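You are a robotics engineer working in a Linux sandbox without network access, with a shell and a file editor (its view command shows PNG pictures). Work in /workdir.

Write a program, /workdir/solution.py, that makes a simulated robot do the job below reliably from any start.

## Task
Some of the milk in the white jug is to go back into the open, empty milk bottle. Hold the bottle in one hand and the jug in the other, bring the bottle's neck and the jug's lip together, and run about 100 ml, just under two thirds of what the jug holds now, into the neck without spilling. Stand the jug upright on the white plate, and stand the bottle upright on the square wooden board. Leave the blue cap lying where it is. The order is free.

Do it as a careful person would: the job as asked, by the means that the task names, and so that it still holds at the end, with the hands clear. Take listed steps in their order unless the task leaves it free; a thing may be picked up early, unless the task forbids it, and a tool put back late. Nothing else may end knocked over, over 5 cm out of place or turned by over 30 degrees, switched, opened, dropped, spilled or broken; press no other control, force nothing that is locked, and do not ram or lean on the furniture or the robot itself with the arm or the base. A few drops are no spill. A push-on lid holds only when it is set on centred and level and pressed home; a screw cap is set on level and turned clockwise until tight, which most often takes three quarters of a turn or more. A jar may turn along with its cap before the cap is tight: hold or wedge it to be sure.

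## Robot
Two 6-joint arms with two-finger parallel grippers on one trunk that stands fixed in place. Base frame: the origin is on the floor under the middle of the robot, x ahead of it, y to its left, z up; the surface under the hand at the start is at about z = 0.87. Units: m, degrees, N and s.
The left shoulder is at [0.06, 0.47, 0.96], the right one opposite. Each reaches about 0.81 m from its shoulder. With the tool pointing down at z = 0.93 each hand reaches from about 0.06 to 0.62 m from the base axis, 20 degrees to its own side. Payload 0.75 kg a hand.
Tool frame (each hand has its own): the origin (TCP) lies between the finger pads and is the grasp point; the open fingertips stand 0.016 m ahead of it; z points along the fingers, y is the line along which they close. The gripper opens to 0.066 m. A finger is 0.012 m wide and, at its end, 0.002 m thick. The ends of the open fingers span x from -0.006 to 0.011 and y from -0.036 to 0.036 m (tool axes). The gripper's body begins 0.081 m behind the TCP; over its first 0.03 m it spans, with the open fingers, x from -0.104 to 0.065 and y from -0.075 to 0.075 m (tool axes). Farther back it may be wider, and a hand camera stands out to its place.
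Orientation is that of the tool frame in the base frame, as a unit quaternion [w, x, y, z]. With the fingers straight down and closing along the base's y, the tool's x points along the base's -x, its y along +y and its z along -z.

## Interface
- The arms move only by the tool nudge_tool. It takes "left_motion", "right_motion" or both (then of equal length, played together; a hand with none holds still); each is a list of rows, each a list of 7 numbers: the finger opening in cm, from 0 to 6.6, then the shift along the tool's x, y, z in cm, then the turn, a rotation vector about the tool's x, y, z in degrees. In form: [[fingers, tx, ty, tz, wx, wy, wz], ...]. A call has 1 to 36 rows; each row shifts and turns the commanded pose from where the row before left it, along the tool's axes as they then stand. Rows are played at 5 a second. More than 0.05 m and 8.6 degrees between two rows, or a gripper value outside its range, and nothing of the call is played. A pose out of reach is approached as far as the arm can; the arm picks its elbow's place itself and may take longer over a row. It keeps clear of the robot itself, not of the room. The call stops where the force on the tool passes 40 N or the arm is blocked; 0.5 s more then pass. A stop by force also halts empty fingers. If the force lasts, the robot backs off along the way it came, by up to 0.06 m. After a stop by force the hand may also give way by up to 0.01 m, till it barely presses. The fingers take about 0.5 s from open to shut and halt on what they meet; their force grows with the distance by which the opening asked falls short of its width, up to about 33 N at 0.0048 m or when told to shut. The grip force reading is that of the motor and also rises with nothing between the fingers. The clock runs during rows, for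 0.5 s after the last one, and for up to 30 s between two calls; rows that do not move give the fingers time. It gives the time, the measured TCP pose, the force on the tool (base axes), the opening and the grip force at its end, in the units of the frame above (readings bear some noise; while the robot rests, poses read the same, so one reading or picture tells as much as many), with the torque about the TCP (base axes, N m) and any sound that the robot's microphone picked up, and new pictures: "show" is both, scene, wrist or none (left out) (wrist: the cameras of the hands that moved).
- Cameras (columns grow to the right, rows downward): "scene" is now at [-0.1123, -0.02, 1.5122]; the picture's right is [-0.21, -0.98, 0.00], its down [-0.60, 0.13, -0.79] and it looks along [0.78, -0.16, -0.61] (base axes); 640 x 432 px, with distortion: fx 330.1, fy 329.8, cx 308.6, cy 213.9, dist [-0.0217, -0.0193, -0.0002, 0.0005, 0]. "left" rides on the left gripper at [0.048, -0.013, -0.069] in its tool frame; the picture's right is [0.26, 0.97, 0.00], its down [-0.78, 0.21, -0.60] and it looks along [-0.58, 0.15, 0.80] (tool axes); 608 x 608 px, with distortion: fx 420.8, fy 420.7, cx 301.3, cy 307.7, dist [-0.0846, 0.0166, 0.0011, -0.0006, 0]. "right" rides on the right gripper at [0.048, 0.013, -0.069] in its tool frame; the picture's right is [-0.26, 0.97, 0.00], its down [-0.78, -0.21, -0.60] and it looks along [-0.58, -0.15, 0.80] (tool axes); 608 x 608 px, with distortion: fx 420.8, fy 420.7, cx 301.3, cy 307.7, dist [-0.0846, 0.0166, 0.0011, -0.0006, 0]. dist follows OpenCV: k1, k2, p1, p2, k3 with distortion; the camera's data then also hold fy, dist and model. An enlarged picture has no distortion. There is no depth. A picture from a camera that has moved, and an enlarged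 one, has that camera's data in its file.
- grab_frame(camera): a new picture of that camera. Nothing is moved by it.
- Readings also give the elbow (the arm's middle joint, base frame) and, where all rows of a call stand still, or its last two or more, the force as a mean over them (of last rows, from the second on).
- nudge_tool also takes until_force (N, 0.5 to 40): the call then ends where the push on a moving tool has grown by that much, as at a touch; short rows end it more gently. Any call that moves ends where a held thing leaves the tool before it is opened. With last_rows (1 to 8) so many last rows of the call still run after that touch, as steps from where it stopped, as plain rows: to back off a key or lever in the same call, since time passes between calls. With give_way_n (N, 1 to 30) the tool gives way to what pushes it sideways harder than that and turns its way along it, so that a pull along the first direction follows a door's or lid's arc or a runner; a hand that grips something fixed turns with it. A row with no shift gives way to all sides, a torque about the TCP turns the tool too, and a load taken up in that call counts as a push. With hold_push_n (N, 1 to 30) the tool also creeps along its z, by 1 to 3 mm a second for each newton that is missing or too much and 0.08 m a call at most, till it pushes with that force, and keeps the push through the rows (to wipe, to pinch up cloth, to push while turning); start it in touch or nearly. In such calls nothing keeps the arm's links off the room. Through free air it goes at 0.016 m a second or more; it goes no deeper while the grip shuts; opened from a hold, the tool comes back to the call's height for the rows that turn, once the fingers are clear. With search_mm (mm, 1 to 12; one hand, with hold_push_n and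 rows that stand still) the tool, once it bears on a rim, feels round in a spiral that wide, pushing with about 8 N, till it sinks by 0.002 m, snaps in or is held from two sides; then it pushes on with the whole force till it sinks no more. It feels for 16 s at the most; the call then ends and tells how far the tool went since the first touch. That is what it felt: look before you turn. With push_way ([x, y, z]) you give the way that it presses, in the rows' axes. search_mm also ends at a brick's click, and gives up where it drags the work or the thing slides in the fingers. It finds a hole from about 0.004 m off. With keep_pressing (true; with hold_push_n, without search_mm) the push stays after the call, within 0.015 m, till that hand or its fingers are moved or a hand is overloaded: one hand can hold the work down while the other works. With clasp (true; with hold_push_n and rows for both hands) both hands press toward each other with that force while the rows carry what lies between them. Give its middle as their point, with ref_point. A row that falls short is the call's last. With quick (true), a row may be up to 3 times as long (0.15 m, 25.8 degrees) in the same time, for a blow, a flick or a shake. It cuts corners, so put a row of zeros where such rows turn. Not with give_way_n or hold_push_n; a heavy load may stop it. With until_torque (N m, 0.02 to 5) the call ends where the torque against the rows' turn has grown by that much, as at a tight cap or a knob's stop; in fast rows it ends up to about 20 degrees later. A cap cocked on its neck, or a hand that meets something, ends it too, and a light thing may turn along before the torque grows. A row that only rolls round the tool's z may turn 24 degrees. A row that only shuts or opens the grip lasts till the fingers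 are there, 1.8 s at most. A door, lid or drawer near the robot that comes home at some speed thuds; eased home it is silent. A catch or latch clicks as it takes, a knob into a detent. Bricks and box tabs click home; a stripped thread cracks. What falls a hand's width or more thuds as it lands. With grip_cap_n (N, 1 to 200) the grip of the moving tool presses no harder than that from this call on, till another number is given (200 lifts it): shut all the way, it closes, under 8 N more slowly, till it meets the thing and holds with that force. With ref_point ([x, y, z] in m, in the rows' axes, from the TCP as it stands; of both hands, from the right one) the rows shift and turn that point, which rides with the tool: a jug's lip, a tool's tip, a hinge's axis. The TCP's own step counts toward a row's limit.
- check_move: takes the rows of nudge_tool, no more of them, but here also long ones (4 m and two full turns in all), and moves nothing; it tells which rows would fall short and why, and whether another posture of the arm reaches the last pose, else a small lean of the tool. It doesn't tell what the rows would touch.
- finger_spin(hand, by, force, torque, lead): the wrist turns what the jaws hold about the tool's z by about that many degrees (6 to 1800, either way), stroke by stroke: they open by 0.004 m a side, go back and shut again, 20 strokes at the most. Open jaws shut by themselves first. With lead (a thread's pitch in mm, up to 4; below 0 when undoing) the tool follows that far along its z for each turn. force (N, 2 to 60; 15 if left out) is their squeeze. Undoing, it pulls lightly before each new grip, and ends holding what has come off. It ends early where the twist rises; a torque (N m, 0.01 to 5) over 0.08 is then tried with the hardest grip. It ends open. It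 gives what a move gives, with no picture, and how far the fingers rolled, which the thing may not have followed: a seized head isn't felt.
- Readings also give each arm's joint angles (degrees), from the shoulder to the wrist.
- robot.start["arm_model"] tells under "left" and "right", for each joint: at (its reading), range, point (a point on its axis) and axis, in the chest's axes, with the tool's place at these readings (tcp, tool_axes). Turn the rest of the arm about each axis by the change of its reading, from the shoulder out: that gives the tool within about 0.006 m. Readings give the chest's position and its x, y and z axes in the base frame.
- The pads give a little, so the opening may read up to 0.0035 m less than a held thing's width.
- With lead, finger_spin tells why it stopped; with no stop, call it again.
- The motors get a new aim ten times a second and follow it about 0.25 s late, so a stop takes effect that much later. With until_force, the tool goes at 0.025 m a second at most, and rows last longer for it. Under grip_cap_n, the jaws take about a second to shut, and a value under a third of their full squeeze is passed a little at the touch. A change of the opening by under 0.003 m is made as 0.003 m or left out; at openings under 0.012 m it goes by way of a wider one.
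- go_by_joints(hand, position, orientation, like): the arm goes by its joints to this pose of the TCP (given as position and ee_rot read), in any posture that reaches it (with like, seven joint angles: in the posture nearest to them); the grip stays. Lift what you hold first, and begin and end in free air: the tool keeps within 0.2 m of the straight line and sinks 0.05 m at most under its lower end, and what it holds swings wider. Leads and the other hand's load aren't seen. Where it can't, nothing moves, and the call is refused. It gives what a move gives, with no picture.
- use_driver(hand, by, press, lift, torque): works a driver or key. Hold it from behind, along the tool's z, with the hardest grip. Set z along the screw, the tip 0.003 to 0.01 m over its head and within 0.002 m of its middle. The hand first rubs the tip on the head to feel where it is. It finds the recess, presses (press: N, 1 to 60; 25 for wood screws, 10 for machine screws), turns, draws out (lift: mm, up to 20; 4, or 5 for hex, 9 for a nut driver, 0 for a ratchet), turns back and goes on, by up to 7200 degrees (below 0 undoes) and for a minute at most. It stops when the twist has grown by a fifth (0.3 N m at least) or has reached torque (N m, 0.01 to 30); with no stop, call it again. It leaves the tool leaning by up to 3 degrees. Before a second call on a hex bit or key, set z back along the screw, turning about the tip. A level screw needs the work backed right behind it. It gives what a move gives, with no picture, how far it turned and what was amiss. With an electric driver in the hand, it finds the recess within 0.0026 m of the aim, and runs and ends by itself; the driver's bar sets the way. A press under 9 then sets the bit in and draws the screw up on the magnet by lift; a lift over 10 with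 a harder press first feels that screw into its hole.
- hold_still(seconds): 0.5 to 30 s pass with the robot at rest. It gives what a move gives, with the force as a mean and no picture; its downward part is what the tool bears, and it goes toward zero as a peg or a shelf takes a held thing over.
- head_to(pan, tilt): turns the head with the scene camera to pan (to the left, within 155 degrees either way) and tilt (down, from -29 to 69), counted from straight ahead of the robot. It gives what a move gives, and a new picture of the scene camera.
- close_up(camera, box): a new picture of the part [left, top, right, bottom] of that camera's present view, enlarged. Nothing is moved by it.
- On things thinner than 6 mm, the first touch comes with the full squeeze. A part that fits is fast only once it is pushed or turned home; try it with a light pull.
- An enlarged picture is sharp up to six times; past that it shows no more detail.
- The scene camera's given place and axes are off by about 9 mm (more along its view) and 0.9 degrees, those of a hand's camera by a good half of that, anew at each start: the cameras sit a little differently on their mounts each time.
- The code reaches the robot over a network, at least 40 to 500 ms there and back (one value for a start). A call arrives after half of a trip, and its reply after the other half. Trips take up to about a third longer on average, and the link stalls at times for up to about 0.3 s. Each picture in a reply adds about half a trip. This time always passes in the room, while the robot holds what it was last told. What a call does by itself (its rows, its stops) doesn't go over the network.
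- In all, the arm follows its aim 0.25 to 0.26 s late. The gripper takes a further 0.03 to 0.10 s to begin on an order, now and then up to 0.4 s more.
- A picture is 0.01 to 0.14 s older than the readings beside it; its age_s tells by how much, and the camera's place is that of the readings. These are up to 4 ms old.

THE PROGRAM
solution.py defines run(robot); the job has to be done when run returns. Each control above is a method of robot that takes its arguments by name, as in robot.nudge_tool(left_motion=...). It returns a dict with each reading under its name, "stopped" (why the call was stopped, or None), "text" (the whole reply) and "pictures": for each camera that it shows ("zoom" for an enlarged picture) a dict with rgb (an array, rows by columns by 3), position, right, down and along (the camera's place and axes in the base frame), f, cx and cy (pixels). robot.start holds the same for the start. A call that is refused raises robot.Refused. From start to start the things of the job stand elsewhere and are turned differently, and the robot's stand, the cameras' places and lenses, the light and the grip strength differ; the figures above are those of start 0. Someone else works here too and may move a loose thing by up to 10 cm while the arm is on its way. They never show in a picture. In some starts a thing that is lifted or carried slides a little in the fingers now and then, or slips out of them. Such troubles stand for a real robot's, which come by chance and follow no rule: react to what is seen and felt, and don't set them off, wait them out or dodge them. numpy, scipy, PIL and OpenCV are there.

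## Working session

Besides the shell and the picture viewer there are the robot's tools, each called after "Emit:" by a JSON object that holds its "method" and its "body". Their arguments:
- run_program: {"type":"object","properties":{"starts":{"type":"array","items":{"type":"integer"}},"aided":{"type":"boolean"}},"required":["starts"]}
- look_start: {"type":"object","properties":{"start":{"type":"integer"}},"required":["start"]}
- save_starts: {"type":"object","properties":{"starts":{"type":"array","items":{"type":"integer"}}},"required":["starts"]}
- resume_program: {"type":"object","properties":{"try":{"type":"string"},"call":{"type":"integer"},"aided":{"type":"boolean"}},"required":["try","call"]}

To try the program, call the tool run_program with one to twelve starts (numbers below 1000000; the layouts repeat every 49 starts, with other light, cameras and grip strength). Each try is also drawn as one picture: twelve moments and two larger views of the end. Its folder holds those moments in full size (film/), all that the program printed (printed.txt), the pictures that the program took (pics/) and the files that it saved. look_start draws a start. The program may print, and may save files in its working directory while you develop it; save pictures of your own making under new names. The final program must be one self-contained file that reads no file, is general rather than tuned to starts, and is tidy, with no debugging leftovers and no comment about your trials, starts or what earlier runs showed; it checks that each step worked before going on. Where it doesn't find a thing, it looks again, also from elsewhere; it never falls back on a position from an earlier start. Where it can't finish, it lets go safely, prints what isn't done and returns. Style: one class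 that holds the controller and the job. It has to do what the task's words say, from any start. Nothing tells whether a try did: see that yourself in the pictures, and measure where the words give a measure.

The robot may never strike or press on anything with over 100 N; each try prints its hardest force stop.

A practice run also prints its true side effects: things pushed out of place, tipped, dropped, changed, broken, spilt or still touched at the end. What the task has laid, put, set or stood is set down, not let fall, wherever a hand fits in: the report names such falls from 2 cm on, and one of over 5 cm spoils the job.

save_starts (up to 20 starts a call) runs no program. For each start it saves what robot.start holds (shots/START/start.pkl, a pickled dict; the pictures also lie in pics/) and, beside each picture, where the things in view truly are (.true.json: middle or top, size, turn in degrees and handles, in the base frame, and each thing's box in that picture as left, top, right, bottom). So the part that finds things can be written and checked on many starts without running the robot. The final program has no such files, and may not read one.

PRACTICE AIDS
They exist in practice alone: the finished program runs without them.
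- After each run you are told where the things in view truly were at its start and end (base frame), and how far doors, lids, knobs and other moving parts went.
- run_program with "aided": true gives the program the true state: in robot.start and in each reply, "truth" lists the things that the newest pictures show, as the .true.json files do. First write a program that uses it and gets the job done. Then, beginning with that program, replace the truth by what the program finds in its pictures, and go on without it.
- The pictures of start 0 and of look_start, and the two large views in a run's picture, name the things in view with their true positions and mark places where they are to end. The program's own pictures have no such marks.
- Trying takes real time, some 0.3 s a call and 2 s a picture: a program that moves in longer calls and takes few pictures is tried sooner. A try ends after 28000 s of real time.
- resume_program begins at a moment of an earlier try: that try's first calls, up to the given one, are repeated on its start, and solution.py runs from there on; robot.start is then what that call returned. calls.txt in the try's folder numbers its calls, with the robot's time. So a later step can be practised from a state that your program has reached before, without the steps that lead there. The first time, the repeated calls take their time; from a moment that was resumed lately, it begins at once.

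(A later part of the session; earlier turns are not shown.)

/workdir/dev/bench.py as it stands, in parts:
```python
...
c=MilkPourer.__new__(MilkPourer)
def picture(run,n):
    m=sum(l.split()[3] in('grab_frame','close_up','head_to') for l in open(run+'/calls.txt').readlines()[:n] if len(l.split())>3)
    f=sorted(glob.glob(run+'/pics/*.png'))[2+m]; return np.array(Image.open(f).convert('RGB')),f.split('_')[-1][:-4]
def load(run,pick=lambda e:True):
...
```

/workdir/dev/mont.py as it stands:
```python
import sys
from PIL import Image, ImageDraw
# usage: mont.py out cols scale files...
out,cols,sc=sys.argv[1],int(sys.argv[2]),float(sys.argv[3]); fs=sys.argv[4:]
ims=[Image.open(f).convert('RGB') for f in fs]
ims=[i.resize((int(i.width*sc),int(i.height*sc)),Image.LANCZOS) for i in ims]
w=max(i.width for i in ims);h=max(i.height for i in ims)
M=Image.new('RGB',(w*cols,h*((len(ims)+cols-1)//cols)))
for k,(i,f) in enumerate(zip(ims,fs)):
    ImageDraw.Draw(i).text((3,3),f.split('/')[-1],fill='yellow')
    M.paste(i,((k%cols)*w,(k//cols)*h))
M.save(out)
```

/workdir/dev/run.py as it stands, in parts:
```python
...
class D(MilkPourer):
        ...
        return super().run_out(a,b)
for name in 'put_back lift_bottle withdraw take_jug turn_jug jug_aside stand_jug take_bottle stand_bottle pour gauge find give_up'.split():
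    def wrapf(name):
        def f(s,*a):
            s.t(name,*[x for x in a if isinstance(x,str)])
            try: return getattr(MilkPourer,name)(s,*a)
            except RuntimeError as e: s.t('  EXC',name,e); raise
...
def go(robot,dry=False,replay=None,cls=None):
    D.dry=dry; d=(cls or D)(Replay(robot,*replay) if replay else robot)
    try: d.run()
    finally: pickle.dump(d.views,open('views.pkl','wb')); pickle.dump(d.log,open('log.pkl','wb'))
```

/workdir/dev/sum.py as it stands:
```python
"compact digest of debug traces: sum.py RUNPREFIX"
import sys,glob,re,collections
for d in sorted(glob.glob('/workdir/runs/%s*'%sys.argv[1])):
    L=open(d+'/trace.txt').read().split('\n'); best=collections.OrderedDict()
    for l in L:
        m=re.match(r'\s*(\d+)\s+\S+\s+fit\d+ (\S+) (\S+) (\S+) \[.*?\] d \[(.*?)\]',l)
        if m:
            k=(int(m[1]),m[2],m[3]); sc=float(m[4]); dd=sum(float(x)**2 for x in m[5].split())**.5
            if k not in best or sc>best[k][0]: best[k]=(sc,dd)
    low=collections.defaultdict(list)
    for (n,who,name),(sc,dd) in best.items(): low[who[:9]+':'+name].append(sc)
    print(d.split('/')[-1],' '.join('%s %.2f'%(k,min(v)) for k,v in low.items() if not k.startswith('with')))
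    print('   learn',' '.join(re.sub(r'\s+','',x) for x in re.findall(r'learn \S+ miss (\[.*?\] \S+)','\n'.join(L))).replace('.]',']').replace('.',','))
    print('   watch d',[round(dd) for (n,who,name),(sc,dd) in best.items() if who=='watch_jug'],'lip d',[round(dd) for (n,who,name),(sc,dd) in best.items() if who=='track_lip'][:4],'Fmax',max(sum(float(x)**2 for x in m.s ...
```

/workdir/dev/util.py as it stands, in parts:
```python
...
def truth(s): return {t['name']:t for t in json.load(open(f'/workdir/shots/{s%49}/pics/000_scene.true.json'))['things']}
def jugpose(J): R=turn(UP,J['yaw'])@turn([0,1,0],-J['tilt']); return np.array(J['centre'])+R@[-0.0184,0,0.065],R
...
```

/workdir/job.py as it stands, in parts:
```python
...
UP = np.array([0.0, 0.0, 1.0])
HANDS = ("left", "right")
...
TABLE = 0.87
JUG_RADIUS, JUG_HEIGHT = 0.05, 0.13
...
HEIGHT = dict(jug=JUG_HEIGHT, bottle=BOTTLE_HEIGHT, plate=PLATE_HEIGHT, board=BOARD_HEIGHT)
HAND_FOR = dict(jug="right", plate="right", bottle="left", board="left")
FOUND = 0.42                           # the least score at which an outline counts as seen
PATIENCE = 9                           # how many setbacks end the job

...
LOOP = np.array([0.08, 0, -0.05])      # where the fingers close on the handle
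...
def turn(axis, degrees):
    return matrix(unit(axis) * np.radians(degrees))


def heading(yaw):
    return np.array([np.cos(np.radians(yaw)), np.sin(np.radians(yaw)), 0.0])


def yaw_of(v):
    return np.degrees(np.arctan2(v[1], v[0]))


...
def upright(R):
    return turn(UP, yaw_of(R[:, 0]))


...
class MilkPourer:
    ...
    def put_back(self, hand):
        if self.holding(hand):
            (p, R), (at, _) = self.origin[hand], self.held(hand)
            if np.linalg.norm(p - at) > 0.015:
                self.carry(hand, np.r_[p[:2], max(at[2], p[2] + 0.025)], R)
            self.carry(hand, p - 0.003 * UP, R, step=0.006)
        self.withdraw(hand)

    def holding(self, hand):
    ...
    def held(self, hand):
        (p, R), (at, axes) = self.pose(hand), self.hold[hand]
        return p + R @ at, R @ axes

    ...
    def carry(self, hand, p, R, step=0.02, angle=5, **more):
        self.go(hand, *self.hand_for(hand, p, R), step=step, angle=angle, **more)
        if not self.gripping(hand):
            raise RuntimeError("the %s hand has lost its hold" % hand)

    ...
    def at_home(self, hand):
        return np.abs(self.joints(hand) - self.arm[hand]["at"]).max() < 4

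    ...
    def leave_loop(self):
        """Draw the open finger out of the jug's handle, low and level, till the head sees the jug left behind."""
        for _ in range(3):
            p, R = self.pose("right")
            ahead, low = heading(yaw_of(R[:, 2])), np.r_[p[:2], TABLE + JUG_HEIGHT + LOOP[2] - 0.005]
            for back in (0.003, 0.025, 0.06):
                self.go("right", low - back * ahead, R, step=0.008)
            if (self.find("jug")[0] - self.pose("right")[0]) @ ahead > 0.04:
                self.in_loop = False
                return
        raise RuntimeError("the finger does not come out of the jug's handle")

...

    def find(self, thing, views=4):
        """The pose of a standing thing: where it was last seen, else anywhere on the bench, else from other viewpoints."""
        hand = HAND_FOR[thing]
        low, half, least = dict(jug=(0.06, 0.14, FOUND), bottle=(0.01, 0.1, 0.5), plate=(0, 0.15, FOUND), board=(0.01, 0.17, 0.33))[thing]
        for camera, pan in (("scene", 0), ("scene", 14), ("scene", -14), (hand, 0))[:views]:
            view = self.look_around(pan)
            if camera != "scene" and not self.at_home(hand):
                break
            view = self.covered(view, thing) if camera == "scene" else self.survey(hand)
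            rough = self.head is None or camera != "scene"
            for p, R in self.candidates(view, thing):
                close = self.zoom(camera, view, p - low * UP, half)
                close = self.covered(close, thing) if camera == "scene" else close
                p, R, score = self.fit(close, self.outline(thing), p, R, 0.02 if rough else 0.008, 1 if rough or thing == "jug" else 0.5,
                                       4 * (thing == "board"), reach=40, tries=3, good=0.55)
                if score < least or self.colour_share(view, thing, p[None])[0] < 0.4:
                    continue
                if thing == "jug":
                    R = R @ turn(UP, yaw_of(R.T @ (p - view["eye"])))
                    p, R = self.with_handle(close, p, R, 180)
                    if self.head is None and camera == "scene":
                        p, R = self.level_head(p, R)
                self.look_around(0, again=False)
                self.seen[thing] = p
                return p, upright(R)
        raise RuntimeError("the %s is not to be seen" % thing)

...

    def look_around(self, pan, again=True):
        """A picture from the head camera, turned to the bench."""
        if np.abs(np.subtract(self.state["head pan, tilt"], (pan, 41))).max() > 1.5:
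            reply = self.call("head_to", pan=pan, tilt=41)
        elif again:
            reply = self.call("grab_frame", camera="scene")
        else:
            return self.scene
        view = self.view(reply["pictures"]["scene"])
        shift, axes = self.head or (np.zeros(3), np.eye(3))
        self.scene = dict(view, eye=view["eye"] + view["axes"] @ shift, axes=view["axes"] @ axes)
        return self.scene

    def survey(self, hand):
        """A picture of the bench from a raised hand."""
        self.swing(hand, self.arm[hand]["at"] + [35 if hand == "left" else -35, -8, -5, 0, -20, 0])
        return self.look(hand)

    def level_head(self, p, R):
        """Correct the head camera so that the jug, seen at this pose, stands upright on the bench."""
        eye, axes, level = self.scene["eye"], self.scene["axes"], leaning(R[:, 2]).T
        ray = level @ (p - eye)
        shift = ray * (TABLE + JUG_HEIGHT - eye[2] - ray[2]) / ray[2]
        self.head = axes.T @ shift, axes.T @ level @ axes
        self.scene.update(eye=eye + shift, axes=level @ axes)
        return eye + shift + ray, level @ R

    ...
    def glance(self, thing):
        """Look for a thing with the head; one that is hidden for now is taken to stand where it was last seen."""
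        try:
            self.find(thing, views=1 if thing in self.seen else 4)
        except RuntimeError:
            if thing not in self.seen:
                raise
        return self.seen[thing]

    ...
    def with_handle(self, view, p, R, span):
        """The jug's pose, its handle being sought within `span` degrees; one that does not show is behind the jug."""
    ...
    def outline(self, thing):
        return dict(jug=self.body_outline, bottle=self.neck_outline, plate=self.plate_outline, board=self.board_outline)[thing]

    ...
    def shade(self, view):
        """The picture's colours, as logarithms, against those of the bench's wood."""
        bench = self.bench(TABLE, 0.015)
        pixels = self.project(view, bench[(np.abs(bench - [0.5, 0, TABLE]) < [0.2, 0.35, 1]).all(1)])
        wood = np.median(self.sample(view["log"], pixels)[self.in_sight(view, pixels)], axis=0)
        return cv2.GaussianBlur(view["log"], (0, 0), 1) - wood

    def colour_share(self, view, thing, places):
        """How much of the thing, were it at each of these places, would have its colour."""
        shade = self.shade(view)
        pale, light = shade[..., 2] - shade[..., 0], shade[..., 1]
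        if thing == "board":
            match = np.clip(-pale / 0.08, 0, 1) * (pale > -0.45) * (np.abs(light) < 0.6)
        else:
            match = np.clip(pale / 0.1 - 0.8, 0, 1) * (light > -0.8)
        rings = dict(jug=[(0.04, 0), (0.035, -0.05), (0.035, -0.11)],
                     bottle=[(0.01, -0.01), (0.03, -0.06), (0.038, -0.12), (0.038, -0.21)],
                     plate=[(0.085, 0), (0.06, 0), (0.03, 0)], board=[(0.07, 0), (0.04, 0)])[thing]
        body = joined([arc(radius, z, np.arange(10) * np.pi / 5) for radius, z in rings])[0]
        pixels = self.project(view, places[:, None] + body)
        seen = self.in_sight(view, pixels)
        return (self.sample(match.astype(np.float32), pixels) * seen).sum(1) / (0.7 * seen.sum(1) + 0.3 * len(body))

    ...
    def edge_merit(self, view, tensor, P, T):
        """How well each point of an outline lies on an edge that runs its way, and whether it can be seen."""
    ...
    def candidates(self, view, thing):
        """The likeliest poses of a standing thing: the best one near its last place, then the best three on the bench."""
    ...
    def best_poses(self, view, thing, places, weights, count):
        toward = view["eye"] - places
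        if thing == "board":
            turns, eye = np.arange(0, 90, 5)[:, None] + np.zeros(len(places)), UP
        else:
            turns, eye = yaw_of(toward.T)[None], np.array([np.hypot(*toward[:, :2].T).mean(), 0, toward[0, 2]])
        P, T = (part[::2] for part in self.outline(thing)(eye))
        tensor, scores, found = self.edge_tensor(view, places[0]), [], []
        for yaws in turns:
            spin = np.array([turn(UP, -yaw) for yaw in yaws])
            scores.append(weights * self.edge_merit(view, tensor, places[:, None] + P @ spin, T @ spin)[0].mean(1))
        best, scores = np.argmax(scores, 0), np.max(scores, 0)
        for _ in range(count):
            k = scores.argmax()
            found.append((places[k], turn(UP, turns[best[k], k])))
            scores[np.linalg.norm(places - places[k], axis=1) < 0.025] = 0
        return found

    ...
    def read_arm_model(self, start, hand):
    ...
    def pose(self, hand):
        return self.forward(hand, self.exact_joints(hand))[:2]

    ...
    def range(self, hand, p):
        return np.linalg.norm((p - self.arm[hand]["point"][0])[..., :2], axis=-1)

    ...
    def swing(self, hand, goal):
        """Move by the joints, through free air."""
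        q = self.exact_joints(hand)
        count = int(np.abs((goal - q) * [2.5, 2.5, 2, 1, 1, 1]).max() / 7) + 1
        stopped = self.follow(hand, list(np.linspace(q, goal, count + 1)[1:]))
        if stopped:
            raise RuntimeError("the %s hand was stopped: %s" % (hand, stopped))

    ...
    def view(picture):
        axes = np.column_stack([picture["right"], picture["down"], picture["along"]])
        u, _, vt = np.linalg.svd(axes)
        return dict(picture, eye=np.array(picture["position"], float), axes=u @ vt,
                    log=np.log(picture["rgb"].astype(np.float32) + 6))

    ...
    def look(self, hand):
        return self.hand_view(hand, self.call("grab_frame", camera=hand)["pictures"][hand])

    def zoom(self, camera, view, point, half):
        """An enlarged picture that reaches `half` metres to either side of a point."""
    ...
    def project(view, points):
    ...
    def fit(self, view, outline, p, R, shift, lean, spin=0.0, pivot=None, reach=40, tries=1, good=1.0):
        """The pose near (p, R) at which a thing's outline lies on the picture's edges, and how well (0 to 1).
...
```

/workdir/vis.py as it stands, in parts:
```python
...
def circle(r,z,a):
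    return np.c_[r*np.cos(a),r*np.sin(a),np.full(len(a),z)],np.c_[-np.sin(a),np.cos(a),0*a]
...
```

```bash
cd /workdir; python - <<'E'
s=open('job.py').read()
def rep(a,b):
    global s
    assert s.count(a)==1,(s.count(a),a)
    s=s.replace(a,b)
rep('''[35 if hand == "left" else -35, -8, -5, 0, -20, 0]''','''[35, -8, -5, 0, -20, 0]''')
rep('''            ahead, low = heading(yaw_of(R[:, 2])), np.r_[p[:2], TABLE + JUG_HEIGHT + LOOP[2] - 0.005]''',
'''            ahead, low = heading(yaw_of(R[:, 2])), np.r_[p[:2], max(p[2] - 0.014, TABLE + 0.07)]''')
rep('''(self.find("jug")[0] - self.pose("right")[0]) @ ahead''','''(self.glance("jug") - self.pose("right")[0]) @ ahead''')
rep('''            self.carry(hand, p - 0.003 * UP, R, step=0.006)
''','''            self.carry(hand, p - 0.003 * UP, R, step=0.006)
            self.seen[HELD_BY[hand]] = p
''')
rep('''HAND_FOR = dict(jug="right", plate="right", bottle="left", board="left")
''','''HAND_FOR = dict(jug="right", plate="right", bottle="left", board="left")
HELD_BY = dict(left="bottle", right="jug")
''')
a=s.index('    def find(self, thing, views=4):'); b=s.index('    def look_around(')
s=s[:a]+'''    def find(self, thing, again=True):
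        """The pose of a standing thing, from the head; failing that, from the head turned aside and from a raised hand."""
        hand, found = HAND_FOR[thing], None
        for pan in (0, 14, -14) if again else (0,):
            found = found or self.spot(thing, "scene", self.covered(self.look_around(pan), thing))
        self.look_around(0, again=False)
        if again and not found and self.at_home(hand):
            self.swing(hand, self.arm[hand]["at"] + [35, -8, -5, 0, -20, 0])
            found = self.spot(thing, hand, self.look(hand))
            self.swing(hand, self.arm[hand]["at"])
        if not found:
            raise RuntimeError("the %s is not to be seen" % thing)
        self.seen[thing] = found[0]
        return found

    def spot(self, thing, camera, view):
        """A standing thing's pose in this view, or None; each likely place is tried on an enlarged picture."""
        low, half, least = dict(jug=(0.06, 0.14, FOUND), bottle=(0.01, 0.1, 0.5), plate=(0, 0.15, FOUND), board=(0.01, 0.17, 0.33))[thing]
        rough = self.head is None or camera != "scene"
        for p, R in self.candidates(view, thing):
            close = self.zoom(camera, view, p - low * UP, half)
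            close = self.covered(close, thing) if camera == "scene" else close
            p, R, score = self.fit(close, self.outline(thing), p, R, 0.02 if rough else 0.008, 1 if rough or thing == "jug" else 0.5,
                                   4 * (thing == "board"), reach=40, tries=3, good=0.55)
            if score < least or self.colour_share(view, thing, p[None])[0] < 0.4:
                continue
            if thing == "jug":
                p, R = self.with_handle(close, p, R @ turn(UP, yaw_of(R.T @ (p - view["eye"]))), 180)
                if self.head is None and camera == "scene":
                    p, R = self.level_head(p, R)
            return p, upright(R)
        return None

    def covered(self, view, thing):
        """A head picture with the arms masked, and for the sake of a flat thing the jug and the bottle too."""
        rods = []
        for hand, tall in HELD_BY.items():
            p, R = self.pose(hand)
            body, wrist = p - 0.11 * R[:, 2], p - 0.2 * R[:, 2]
            rods += [(self.state[hand + "_elbow"], wrist, 0.045), (wrist, body, 0.06), (body, p, 0.025)]
            if thing in ("plate", "board") and tall in self.seen:
                top = self.held(hand)[0] if hand in self.hold else self.seen[tall]
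                shape = dict(jug=[(0.015, 0.115, 0.055)], bottle=[(0.005, 0.05, 0.026), (0.08, 0.21, 0.056)])[tall]
                rods += [(top - upper * UP, top - lower * UP, radius) for upper, lower, radius in shape]
        hidden = np.zeros(view["log"].shape[:2], np.uint8)
        for a, b, radius in rods:
            for point in np.linspace(a, b, 14):
                depth = (point - view["eye"]) @ view["axes"][:, 2]
                if depth > 0.15:
                    cv2.circle(hidden, tuple(map(int, self.project(view, point))), int(radius * view["f"] / depth), 1, -1)
        return dict(view, hidden=hidden)

'''+s[b:]
a=s.index('    def survey(self'); b=s.index('    def level_head(')
s=s[:a]+s[b:]
rep('''self.find(thing, views=1 if thing in self.seen else 4)''','''self.find(thing, again=thing not in self.seen)''')
rep('''            match = np.clip(pale / 0.1 - 0.8, 0, 1) * (light > -0.8)''','''            match = np.clip(pale / 0.1 - 0.8, 0, 1) * (light > -0.8) * (light - shade[..., 0] > -0.05)''')
rep('''            scores.append(weights * self.edge_merit(view, tensor, places[:, None] + P @ spin, T @ spin)[0].mean(1))''',
'''            merit, seen = self.edge_merit(view, tensor, places[:, None] + P @ spin, T @ spin)
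            scores.append(weights * merit.sum(1) / (0.6 * seen.sum(1) + 0.4 * len(P)))''')
open('job.py','w').write(s)
E
cat > dev/coarse.py <<'E'
import sys; sys.path.insert(0,'/workdir/dev')
from bench import *
from util import truth,jugpose
from multiprocessing import Pool
N=dict(jug='plastic water jug',bottle='milk bottle',plate='side plate',board='veneered panel')
def one(s):
    st=pickle.load(open('/workdir/shots/%d/start.pkl'%s,'rb')); c.state=st; c.arm={h:c.read_arm_model(st,h) for h in HANDS}; c.hold={}; c.seen={}
    v=c.view(st['pictures']['scene']); T=truth(s); out=[]
    for t in N:
        tp=jugpose(T[N[t]])[0] if t=='jug' else np.array(T[N[t]]['centre'])
        vv=c.covered(v,t); C=list(c.candidates(vv,t)); e=[np.linalg.norm((p-tp)[:2]) for p,R in C]; k=int(np.argmin(e)); c.seen[t]=C[k][0]
        sh=c.colour_share(vv,t,C[k][0][None])[0]
        if k>0 or e[k]>0.05 or sh<0.55: out.append((s,t,np.round(e,3),round(sh,2)))
    return out
for o in Pool(4).map(one,range(49)):
    for x in o: print(x)
E
nproc; OMP_NUM_THREADS=1 python dev/coarse.py
```

```text
2
(3, 'plate', array([0.028, 0.025, 0.049]), np.float64(0.9))
(3, 'board', array([0.03 , 0.016, 0.037]), np.float64(0.97))
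(7, 'jug', array([0.024, 0.27 , 0.008]), np.float64(0.98))
(7, 'bottle', array([0.03 , 0.008, 0.07 ]), np.float64(0.97))
(7, 'plate', array([0.033, 0.02 , 0.018]), np.float64(0.98))
(7, 'board', array([0.018, 0.016, 0.021]), np.float64(1.0))
(9, 'plate', array([0.02 , 0.03 , 0.017]), np.float64(0.85))
(12, 'jug', array([0.019, 0.34 , 0.008]), np.float64(1.0))
(12, 'board', array([0.014, 0.013, 0.039]), np.float64(0.94))
(13, 'plate', array([0.016, 0.014, 0.036]), np.float64(0.9))
(14, 'jug', array([0.021, 0.322, 0.012]), np.float64(1.0))
(14, 'bottle', array([0.031, 0.006, 0.063]), np.float64(0.97))
(14, 'plate', array([0.029, 0.053, 0.011]), np.float64(0.93))
(17, 'bottle', array([0.017, 0.049, 0.016]), np.float64(0.98))
(17, 'board', array([0.017, 0.011, 0.045]), np.float64(1.0))
(18, 'plate', array([0.016, 0.011, 0.036]), np.float64(0.95))
(21, 'plate', array([0.018, 0.008, 0.044]), np.float64(0.96))
(23, 'jug', array([0.021, 0.255, 0.007]), np.float64(0.92))
(23, 'plate', array([0.018, 0.008, 0.037]), np.float64(0.92))
(23, 'board', array([0.016, 0.044, 0.011]), np.float64(0.78))
(24, 'bottle', array([0.018, 0.078, 0.016]), np.float64(0.92))
(24, 'plate', array([0.02 , 0.006, 0.045]), np.float64(0.97))
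(25, 'board', array([0.03 , 0.056, 0.015]), np.float64(0.96))
(26, 'plate', array([0.021, 0.01 , 0.019]), np.float64(0.92))
(26, 'board', array([0.017, 0.013, 0.027]), np.float64(0.99))
(27, 'bottle', array([0.03 , 0.017, 0.028]), np.float64(0.89))
(27, 'plate', array([0.03 , 0.014, 0.02 ]), np.float64(0.93))
(27, 'board', array([0.016, 0.012, 0.024]), np.float64(1.0))
(36, 'plate', array([0.019, 0.009, 0.036]), np.float64(0.93))
(36, 'board', array([0.023, 0.035, 0.011]), np.float64(1.0))
(37, 'plate', array([0.025, 0.021, 0.036]), np.float64(0.93))
(37, 'board', array([0.022, 0.019, 0.049]), np.float64(0.99))
(38, 'board', array([0.014, 0.04 , 0.012]), np.float64(0.9))
(39, 'board', array([0.022, 0.011, 0.047]), np.float64(0.95))
(41, 'jug', array([0.034, 0.014, 0.312]), np.float64(1.0))
(41, 'plate', array([0.036, 0.011, 0.038]), np.float64(0.92))
(41, 'board', array([0.016, 0.042, 0.01 ]), np.float64(0.91))
(47, 'board', array([0.044, 0.035, 0.066]), np.float64(0.97))
```

```bash
cd /workdir; cat > solution.py <<'E'
import sys; sys.path.insert(0,'/workdir/dev')
from run import go
def run(robot): go(robot,dry=False)
E
python - <<'E'
s=open('/workdir/dev/run.py').read()
s=s.replace("        def f(s,*a):\n","        def f(s,*a,**k):\n").replace("getattr(MilkPourer,name)(s,*a)","getattr(MilkPourer,name)(s,*a,**k)").replace("'put_back lift_bottle","'leave_loop put_back lift_bottle")
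open('/workdir/dev/run.py','w').write(s)
s=open('/workdir/dev/sum.py').read()
s=s.replace("""'\\n'.join(L)))//1)""","""'\\n'.join(L)+' F [0]'))//1)""")
open('/workdir/dev/sum.py','w').write(s)
E
python -c "import job"
```

```text
(no output)
```

Emit:
{"method": "run_program", "body": {"starts": [9,28,12,47], "aided": true}}

```text
start 9: the program ran to its end; ended at 239 s after 223 calls; force stops 0; side effects: none; picture: runs/030_start9/film.png
truly, at the start (base frame, m): milk bottle middle [0.517, -0.153, 0.991], turned -164.0 degrees; plastic water jug middle [0.398, -0.332, 0.935], turned 116.0 degrees; side plate middle [0.731, -0.298, 0.88], turned -3.0 degrees; veneered panel middle [0.43, 0.116, 0.879], turned 91.0 degrees; dish cloth middle [0.432, -0.568, 0.871], its own corners [[0.526, -0.667, 0.871], [0.532, -0.479, 0.871], [0.344, -0.472, 0.871], [0.338, -0.66, 0.871]], 100% lying open; sandwich press switch middle [0.579, 0.39, 0.898], turned to -7.0 degrees (shut -7.0, open 7.0); packet of digestives middle [0.619, -0.58, 0.903], turned -100.0 degrees; sandwich press plate middle [0.693, 0.5, 0.963], turned to -0.0 degrees (shut 0.0, open 100.0)
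truly, at the end (base frame, m): milk bottle middle [0.386, 0.111, 1.009], turned -143.0 degrees; plastic water jug middle [0.742, -0.307, 0.941], turned -51.0 degrees; side plate middle [0.731, -0.298, 0.88], turned -3.0 degrees; veneered panel middle [0.43, 0.116, 0.879], turned 91.0 degrees; dish cloth middle [0.432, -0.568, 0.871], its own corners [[0.526, -0.667, 0.871], [0.532, -0.479, 0.871], [0.344, -0.472, 0.871], [0.338, -0.66, 0.871]], 100% lying open; sandwich press switch middle [0.579, 0.39, 0.898], turned to -7.0 degrees (shut -7.0, open 7.0); packet of digestives middle [0.619, -0.58, 0.903], turned -100.0 degrees; sandwich press plate middle [0.693, 0.5, 0.963], turned to -0.0 degrees (shut 0.0, open 100.0)
truly, parts that move: sandwich press switch turns from -7 (shut) to 7 (open) degrees: -7 at the start, -7 to -7 on the way, -7 at the end; sandwich press plate turns from 0 (shut) to 100 (open) degrees: -0 at the start, -0 to -0 on the way, -0 at the end; radio volume knob turns from 0 (shut) to 270 (open) degrees: 0 at the start, 0 to 0 on the way, 0 at the end; radio tuning knob turns from 0 (shut) to 270 (open) degrees: 0 at the start, 0 to 0 on the way, 0 at the end
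   ! STOP 64 stopped in row 4 (left hand): the held thing left the tool; the commanded pose is now the measured one
Trouble: the left hand was stopped: stopped in row 4 (left hand): the held thing left the tool; the commanded pose is now the measured one
Poured 105 of 172 ml.
The bottle stands 5 mm from the middle of the board.
The jug stands 6 mm from the middle of the plate.
The job is done.

start 28: the program ran to its end; ended at 202 s after 167 calls; force stops 0; side effects: none; picture: runs/030_start28/film.png
truly, at the start (base frame, m): milk bottle middle [0.442, -0.033, 0.991], turned -20.0 degrees; plastic water jug middle [0.412, -0.204, 0.935], turned 135.0 degrees; side plate middle [0.658, -0.056, 0.88], turned -91.0 degrees; veneered panel middle [0.402, 0.272, 0.879], turned 131.0 degrees; dish cloth middle [0.382, -0.468, 0.871], its own corners [[0.476, -0.567, 0.871], [0.482, -0.379, 0.871], [0.294, -0.372, 0.871], [0.288, -0.56, 0.871]], 100% lying open; sandwich press switch middle [0.529, 0.49, 0.898], turned to -7.0 degrees (shut -7.0, open 7.0); packet of digestives middle [0.569, -0.48, 0.903], turned -100.0 degrees; sandwich press plate middle [0.643, 0.6, 0.963], turned to -0.0 degrees (shut 0.0, open 100.0)
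truly, at the end (base frame, m): milk bottle middle [0.398, 0.268, 1.009], turned 4.0 degrees; plastic water jug middle [0.669, -0.059, 0.941], turned -35.0 degrees; side plate middle [0.658, -0.056, 0.88], turned -91.0 degrees; veneered panel middle [0.402, 0.272, 0.879], turned 131.0 degrees; dish cloth middle [0.382, -0.468, 0.871], its own corners [[0.476, -0.567, 0.871], [0.482, -0.379, 0.871], [0.294, -0.372, 0.871], [0.288, -0.56, 0.871]], 100% lying open; sandwich press switch middle [0.529, 0.49, 0.898], turned to -7.0 degrees (shut -7.0, open 7.0); packet of digestives middle [0.569, -0.48, 0.903], turned -100.0 degrees; sandwich press plate middle [0.643, 0.6, 0.963], turned to -0.0 degrees (shut 0.0, open 100.0)
truly, parts that move: sandwich press switch turns from -7 (shut) to 7 (open) degrees: -7 at the start, -7 to -7 on the way, -7 at the end; sandwich press plate turns from 0 (shut) to 100 (open) degrees: -0 at the start, -0 to -0 on the way, -0 at the end; radio volume knob turns from 0 (shut) to 270 (open) degrees: 0 at the start, 0 to 0 on the way, 0 at the end; radio tuning knob turns from 0 (shut) to 270 (open) degrees: 0 at the start, 0 to 0 on the way, 0 at the end; kitchen scale tare button slides from 0 (shut) to 2 (open) mm: -0 at the start, -0 to -0 on the way, -0 at the end
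Poured 93 of 172 ml.
The bottle stands 7 mm from the middle of the board.
The jug stands 8 mm from the middle of the plate.
The job is done.

start 12: the program ran to its end; ended at 239 s after 198 calls; force stops 0; side effects: none; picture: runs/030_start12/film.png
truly, at the start (base frame, m): milk bottle middle [0.528, -0.117, 0.991], turned -105.0 degrees; plastic water jug middle [0.378, -0.4, 0.935], turned -3.0 degrees; side plate middle [0.584, -0.32, 0.88], turned -179.0 degrees; veneered panel middle [0.398, 0.079, 0.879], turned -16.0 degrees; dish cloth middle [0.382, -0.568, 0.871], its own corners [[0.476, -0.667, 0.871], [0.482, -0.479, 0.871], [0.294, -0.472, 0.871], [0.288, -0.66, 0.871]], 100% lying open; sandwich press switch middle [0.529, 0.39, 0.898], turned to -7.0 degrees (shut -7.0, open 7.0); packet of digestives middle [0.569, -0.58, 0.903], turned -100.0 degrees; sandwich press plate middle [0.643, 0.5, 0.963], turned to -0.0 degrees (shut 0.0, open 100.0); sandwich press middle [0.666, 0.5, 0.904], turned -90.0 degrees
truly, at the end (base frame, m): milk bottle middle [0.402, 0.083, 1.009], turned -96.0 degrees; plastic water jug middle [0.597, -0.331, 0.941], turned -42.0 degrees; side plate middle [0.584, -0.32, 0.88], turned -179.0 degrees; veneered panel middle [0.398, 0.079, 0.879], turned -16.0 degrees; dish cloth middle [0.382, -0.568, 0.871], its own corners [[0.476, -0.667, 0.871], [0.482, -0.479, 0.871], [0.294, -0.472, 0.871], [0.288, -0.66, 0.871]], 100% lying open; sandwich press switch middle [0.529, 0.39, 0.898], turned to -7.0 degrees (shut -7.0, open 7.0); packet of digestives middle [0.569, -0.58, 0.903], turned -100.0 degrees; sandwich press plate middle [0.643, 0.5, 0.963], turned to -0.0 degrees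 (shut 0.0, open 100.0); sandwich press middle [0.666, 0.5, 0.904], turned -90.0 degrees
truly, parts that move: sandwich press switch turns from -7 (shut) to 7 (open) degrees: -7 at the start, -7 to -7 on the way, -7 at the end; sandwich press plate turns from 0 (shut) to 100 (open) degrees: -0 at the start, -0 to -0 on the way, -0 at the end; radio volume knob turns from 0 (shut) to 270 (open) degrees: 0 at the start, 0 to 0 on the way, 0 at the end; radio tuning knob turns from 0 (shut) to 270 (open) degrees: 0 at the start, 0 to 0 on the way, 0 at the end
Poured 95 of 172 ml.
The bottle stands 5 mm from the middle of the board.
The jug stands 2 mm from the middle of the plate.
The job is done.

start 47: the program ran to its end; ended at 250 s after 196 calls; force stops 0; side effects: none; picture: runs/030_start47/film.png
truly, at the start (base frame, m): milk bottle middle [0.505, 0.181, 0.991], turned -152.0 degrees; plastic water jug middle [0.429, 0.004, 0.935], turned 119.0 degrees; side plate middle [0.62, -0.023, 0.88], turned 90.0 degrees; veneered panel middle [0.406, 0.382, 0.879], turned -121.0 degrees; dish cloth middle [0.382, -0.518, 0.871], its own corners [[0.476, -0.617, 0.871], [0.482, -0.429, 0.871], [0.294, -0.422, 0.871], [0.288, -0.61, 0.871]], 100% lying open; sandwich press switch middle [0.529, 0.44, 0.898], turned to -7.0 degrees (shut -7.0, open 7.0); packet of digestives middle [0.569, -0.53, 0.903], turned -100.0 degrees; sandwich press plate middle [0.643, 0.55, 0.963], turned to -0.0 degrees (shut 0.0, open 100.0); sandwich press middle [0.666, 0.55, 0.904], turned -90.0 degrees
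truly, at the end (base frame, m): milk bottle middle [0.412, 0.384, 1.009], turned -133.0 degrees; plastic water jug middle [0.636, -0.032, 0.941], turned -36.0 degrees; side plate middle [0.62, -0.023, 0.88], turned 90.0 degrees; veneered panel middle [0.406, 0.382, 0.879], turned -121.0 degrees; dish cloth middle [0.382, -0.518, 0.871], its own corners [[0.476, -0.617, 0.871], [0.482, -0.429, 0.871], [0.294, -0.422, 0.871], [0.288, -0.61, 0.871]], 100% lying open; packet of digestives middle [0.569, -0.53, 0.903], turned -100.0 degrees; sandwich press plate middle [0.643, 0.55, 0.963], turned to -0.0 degrees (shut 0.0, open 100.0); sandwich press middle [0.666, 0.55, 0.904], turned -90.0 degrees
truly, parts that move: sandwich press switch turns from -7 (shut) to 7 (open) degrees: -7 at the start, -7 to -7 on the way, -7 at the end; sandwich press plate turns from 0 (shut) to 100 (open) degrees: -0 at the start, -0 to -0 on the way, -0 at the end; kitchen scale tare button slides from 0 (shut) to 2 (open) mm: -0 at the start, -0 to -0 on the way, -0 at the end; radio volume knob turns from 0 (shut) to 270 (open) degrees: 0 at the start, 0 to 0 on the way, 0 at the end; radio tuning knob turns from 0 (shut) to 270 (open) degrees: 0 at the start, 0 to 0 on the way, 0 at the end
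Poured 101 of 172 ml.
The bottle stands 5 mm from the middle of the board.
The jug stands 3 mm from the middle of the plate.
The job is done.
```

```bash
cd /workdir; python dev/sum.py 030
```

```text
030_start12 spot:body 0.61 spot:neck 0.61 spot:plate 0.81 spot:board 0.42 seek:body 0.54 sight:body 0.51 sight:jug 0.45 seek:neck 0.55 sight:neck 0.64 watch_jug:body 0.62 track_nec:neck 0.38 watch_jug:tilted 0.61 track_lip:body 0.36
   learn [6,0,-5]0,9 [0,-5,-3]0,9 [2,-3,-0]0,3 [1,2,1]0,3 [-0,-1,-1]0,1 [1,-2,-0]0,6 [-0,2,1]0,2 [2,1,2]0,6 [14,-2,-1]0,4 [2,-2,-1]1,3 [1,-0,0]0,5
   watch d [3, 1, 1, 0, 5, 5, 5, 5, 6, 5, 5, 5, 6, 5, 0, 2, 1, 1] lip d [4, 1, 1, 1] Fmax 24.0
030_start28 spot:body 0.53 spot:neck 0.09 spot:plate 0.80 spot:board 0.47 seek:body 0.52 sight:body 0.52 sight:jug 0.44 seek:neck 0.58 sight:neck 0.54 watch_jug:body 0.59 track_nec:neck 0.33 watch_jug:tilted 0.54 track_lip:body 0.48
   learn [-6,-4,-4]1,9 [-1,-1,-1]1,0 [-1,2,3]0,7 [1,1,3]0,5 [-8,-13,9]1,6 [-1,-3,-3]0,9 [0,-1,-2]0,4
   watch d [5, 6, 1, 0, 2, 3, 2, 3, 1, 7, 4, 2] lip d [2, 0, 0, 0] Fmax 35.0
030_start47 spot:body 0.56 spot:neck 0.68 spot:plate 0.82 spot:board 0.13 seek:body 0.52 sight:body 0.52 sight:jug 0.46 seek:neck 0.62 sight:neck 0.72 watch_jug:body 0.61 track_nec:neck 0.43 watch_jug:tilted 0.59 track_lip:body 0.46
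   learn [-1,11,6]7,7 [3,-4,-1]0,2 [-0,1,0]1,3 [1,1,2]1,4 [0,8,6]3,7 [0,-0,-3]0,6 [0,1,-1]0,2
   watch d [9, 2, 0, 0, 3, 4, 4, 3, 0, 4, 4, 4, 0, 2, 3, 1] lip d [4, 0, 1, 1] Fmax 33.0
030_start9 spot:body 0.60 spot:neck 0.14 spot:plate 0.83 spot:board 0.52 seek:body 0.53 sight:body 0.56 sight:jug 0.41 seek:neck 0.68 sight:neck 0.62 watch_jug:body 0.62 track_nec:neck 0.48 watch_jug:tilted 0.55 track_lip:body 0.50
   learn [-10,16,0]5,2 [-1,-2,-2]0,7 [-2,1,-3]0,2 [-0,1,1]0,2 [-33,-13,10]2,0 [-0,2,-7]0,4 [0,2,-1]0,2 [-1,0,-2]0,9 [2,0,-4]0,5 [1,-0,-2]0,1
   watch d [4, 1, 4, 1, 0, 4, 5, 4, 3, 0, 4, 4, 4, 0, 4, 5, 0] lip d [4, 0, 0, 0] Fmax 34.0
```

```bash
cd /workdir; python dev/mont.py dev/v.png 2 1.0 runs/030_start{9,28,12,47}/film/11*.png; grep -n -E "board|STOP|lift_bottle|put_back|take_bottle" runs/030_start9/trace.txt | cut -c1-170; sed -n '/^ 6[0-6] /p' runs/030_start9/trace.txt | cut -c1-170
```

```text
11:  6   1.6 find board
12:  8   1.6   fit4 spot board 0.54 [0.4214 0.1213 0.8867] d [ 1.4  1.3 -1.3] tilt 0.0 yaw 1 T [0.43, 0.116, 0.879] 91.0 0
13:  8   1.6   colour board [1.]
69: 40  43.3 take_bottle
97: 61  66.0 lift_bottle
100: 64  71.3    ! STOP stopped in row 4 (left hand): the held thing left the tool; the commanded pose is now the measured one
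102: 64  71.3   EXC lift_bottle the left hand was stopped: stopped in row 4 (left hand): the held thing left the tool; the commanded pose is now the measured one
106: 65  72.0 put_back left
114: 70  85.6 take_bottle
138: 87 103.6 lift_bottle
294:183 197.2 find board
295:185 197.2   fit113 spot board 0.62 [0.3776 0.1213 0.8813] d [-19.8   0.1  -5.3] tilt 0.1 yaw 0 T [0.43, 0.116, 0.879] 91.0 0
296:185 197.2   colour board [0.5739]
299:187 201.2 find board
300:189 201.2   fit114 spot board 0.53 [0.374  0.1201 0.887 ] d [8.4 1.7 5.7] tilt 0.4 yaw 0 T [0.43, 0.116, 0.879] 91.0 0
301:189 201.2   colour board [0.4401]
312:197 215.6 find board
313:199 215.6   fit117 spot board 0.52 [0.3741 0.1203 0.887 ] d [-2.9  0.3 -0.1] tilt 0.5 yaw 1 T [0.43, 0.116, 0.879] 91.0 0
314:199 215.6   colour board [0.5113]
 60  66.0     mv r 3 [ 0.4969 -0.3544  1.0078] [  -8   13  107   71   70 -115] w 0.0077 F [-14.2, 2.0, -3.6]
 61  66.0   fit34 watch_jug body 0.67 [ 0.4183 -0.3336  1.0552] d [-2.8 -2.6 -1.2] tilt 2.2 yaw -18 T [0.445, -0.345, 0.991] -19.0 2
 61  66.0 lift_bottle
 62  69.0     mv l 11 [ 0.4983 -0.1428  1.1073] [  56   54   26  -38   24 -142] w 0.0357 F [8.6, -17.5, -7.0]
 63  69.0   fit35 track_neck neck 0.61 [ 0.5022 -0.1465  1.1111] d [ 0.  -0.  -0.1] tilt 0.7 yaw -4 T [0.515, -0.151, 0.994] -165.0 0
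 64  71.3    ! STOP stopped in row 4 (left hand): the held thing left the tool; the commanded pose is now the measured one
 64  71.3     mv l 4 [ 0.4914 -0.1327  1.1454] [  56   50   28  -37   26 -144] w 0.0158 F [5.0, -14.7, 2.9]
 64  71.3   EXC lift_bottle the left hand was stopped: stopped in row 4 (left hand): the held thing left the tool; the commanded pose is now the measured one
 64  71.3   EXC pour the left hand was stopped: stopped in row 4 (left hand): the held thing left the tool; the commanded pose is now the measured one
 64  71.3 jug_aside
 65  72.0     mv r 1 [ 0.4964 -0.3517  1.0079] [  -7   14  107   70   70 -113] w 0.0077 F [-12.3, 3.0, -4.8]
 65  72.0 put_back left
 65  72.0 withdraw left
 66  73.4     mv l 4 [ 0.4891 -0.1304  1.159 ] [  56   49   29  -37   25 -143] w 0.0659 F [9.9, -24.5, 0.8]
```

View /workdir/dev/v.png

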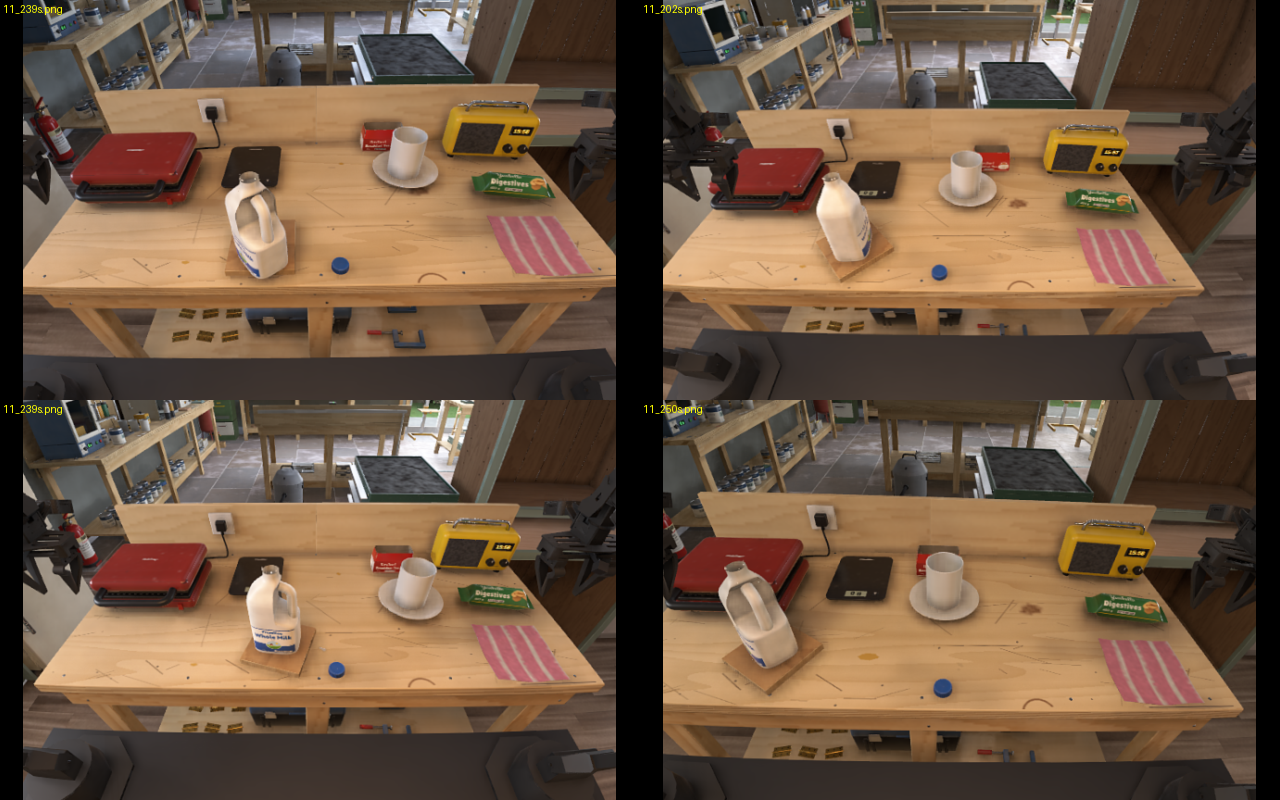

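```bash
cd /workdir; python dev/mont.py dev/v.png 2 1.0 runs/030_start9/f004_*.jpg runs/030_start9/f113_*.jpg runs/030_start9/f114_*.jpg runs/030_start9/f117_*.jpg; sed -n 97,140p runs/030_start9/trace.txt | grep -E "fit|mv l" | cut -c1-170 | sed -n 3,9p; grep -E "spot board" runs/030_start{12,28,47}/trace.txt | cut -c10-170
```

```text
 64  71.3     mv l 4 [ 0.4914 -0.1327  1.1454] [  56   50   28  -37   26 -144] w 0.0158 F [5.0, -14.7, 2.9]
 66  73.4     mv l 4 [ 0.4891 -0.1304  1.159 ] [  56   49   29  -37   25 -143] w 0.0659 F [9.9, -24.5, 0.8]
 67  75.0     mv l 5 [ 0.4446 -0.088   1.1918] [  58   29   59  -70   18 -108] w 0.0659 F [10.7, -20.0, 0.6]
 68  75.8     mv l 1 [ 0.4359 -0.079   1.2154] [  58   26   58  -57   20 -122] w 0.0659 F [0.3, 1.9, -6.9]
 69  83.8     mv l 36 [0.3649 0.4583 1.1629] [  7 -14  86  -7  96 -18] w 0.0659 F [12.8, -1.6, 8.6]
 70  85.6     mv l 6 [0.2903 0.4809 1.1616] [ -2 -20  91   1 108  -2] w 0.0659 F [10.6, -0.4, 8.1]
 72  85.6   fit36 spot neck 0.74 [ 0.4958 -0.1517  1.1099] d [-0.3 -2.2 -0.3] tilt 0.2 yaw 166 T [0.507, -0.158, 0.991] -162.0 0
start12/trace.txt:  8   1.8   fit4 spot board 0.42 [0.4087 0.0743 0.8896] d [ 0.7 -1.7  1.6] tilt 0.2 yaw 74 T [0.398, 0.079, 0.879] -16.0 0
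start12/trace.txt:161 195.7   fit126 spot board 0.43 [0.4087 0.0743 0.8895] d [ 3.  -0.  -0.1] tilt 0.2 yaw 74 T [0.398, 0.079, 0.879] -16.0 0
start12/trace.txt:165 199.8   fit127 spot board 0.50 [0.4087 0.0744 0.8891] d [ 3.   0.2 -0.3] tilt 0.3 yaw 74 T [0.398, 0.079, 0.879] -16.0 0
start12/trace.txt:175 214.8   fit130 spot board 0.49 [0.4088 0.0743 0.889 ] d [ 9.1 -3.1 -0.1] tilt 0.4 yaw 74 T [0.398, 0.079, 0.879] -16.0 0
start28/trace.txt:  8   1.6   fit4 spot board 0.55 [0.3945 0.2678 0.8901] d [-1.5 -0.2  2.1] tilt 0.4 yaw 40 T [0.402, 0.272, 0.879] 131.0 0
start28/trace.txt:126 150.1   fit116 spot board 0.50 [0.3922 0.2674 0.8926] d [-5.3 -0.4  2.5] tilt 0.4 yaw 40 T [0.402, 0.272, 0.879] 131.0 0
start28/trace.txt:130 156.2   fit117 spot board 0.47 [0.3974 0.2685 0.8869] d [ 5.2  4.1 -5.7] tilt 0.1 yaw 40 T [0.402, 0.272, 0.879] 131.0 0
start28/trace.txt:141 172.4   fit121 spot board 0.51 [0.394  0.2675 0.8908] d [2.6 5.  3.9] tilt 0.4 yaw 40 T [0.402, 0.272, 0.879] 131.0 0
start47/trace.txt:  8   1.7   fit4 spot board 0.52 [0.4067 0.3934 0.8861] d [ 2.7  1.4 -1.9] tilt 0.5 yaw 59 T [0.406, 0.382, 0.879] -121.0 0
start47/trace.txt:154 195.0   fit140 spot board 0.48 [0.4065 0.3932 0.8859] d [ 2.8 -0.2 -0.1] tilt 0.1 yaw 59 T [0.406, 0.382, 0.879] -121.0 0
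start47/trace.txt:155 195.0   fit141 spot board 0.14 [ 0.7795 -0.3138  0.8834] d [-8.5 -9.8 -4.6] tilt 0.2 yaw 1 T [0.406, 0.382, 0.879] -121.0 0
start47/trace.txt:156 195.0   fit142 spot board 0.13 [ 0.7742 -0.2862  0.8865] d [-5.8 -6.2 -1.5] tilt 0.1 yaw 1 T [0.406, 0.382, 0.879] -121.0 0
start47/trace.txt:157 195.0   fit143 spot board 0.28 [0.7187 0.382  0.8944] d [-9.3 10.   6.4] tilt 0.4 yaw 0 T [0.406, 0.382, 0.879] -121.0 0
start47/trace.txt:161 204.6   fit144 spot board 0.47 [0.4054 0.3923 0.8877] d [4.7 8.  1.6] tilt 0.3 yaw 59 T [0.406, 0.382, 0.879] -121.0 0
start47/trace.txt:171 220.2   fit147 spot board 0.46 [0.4036 0.3915 0.8893] d [-1.8 -0.8  1.6] tilt 0.1 yaw 59 T [0.406, 0.382, 0.879] -121.0 0
```

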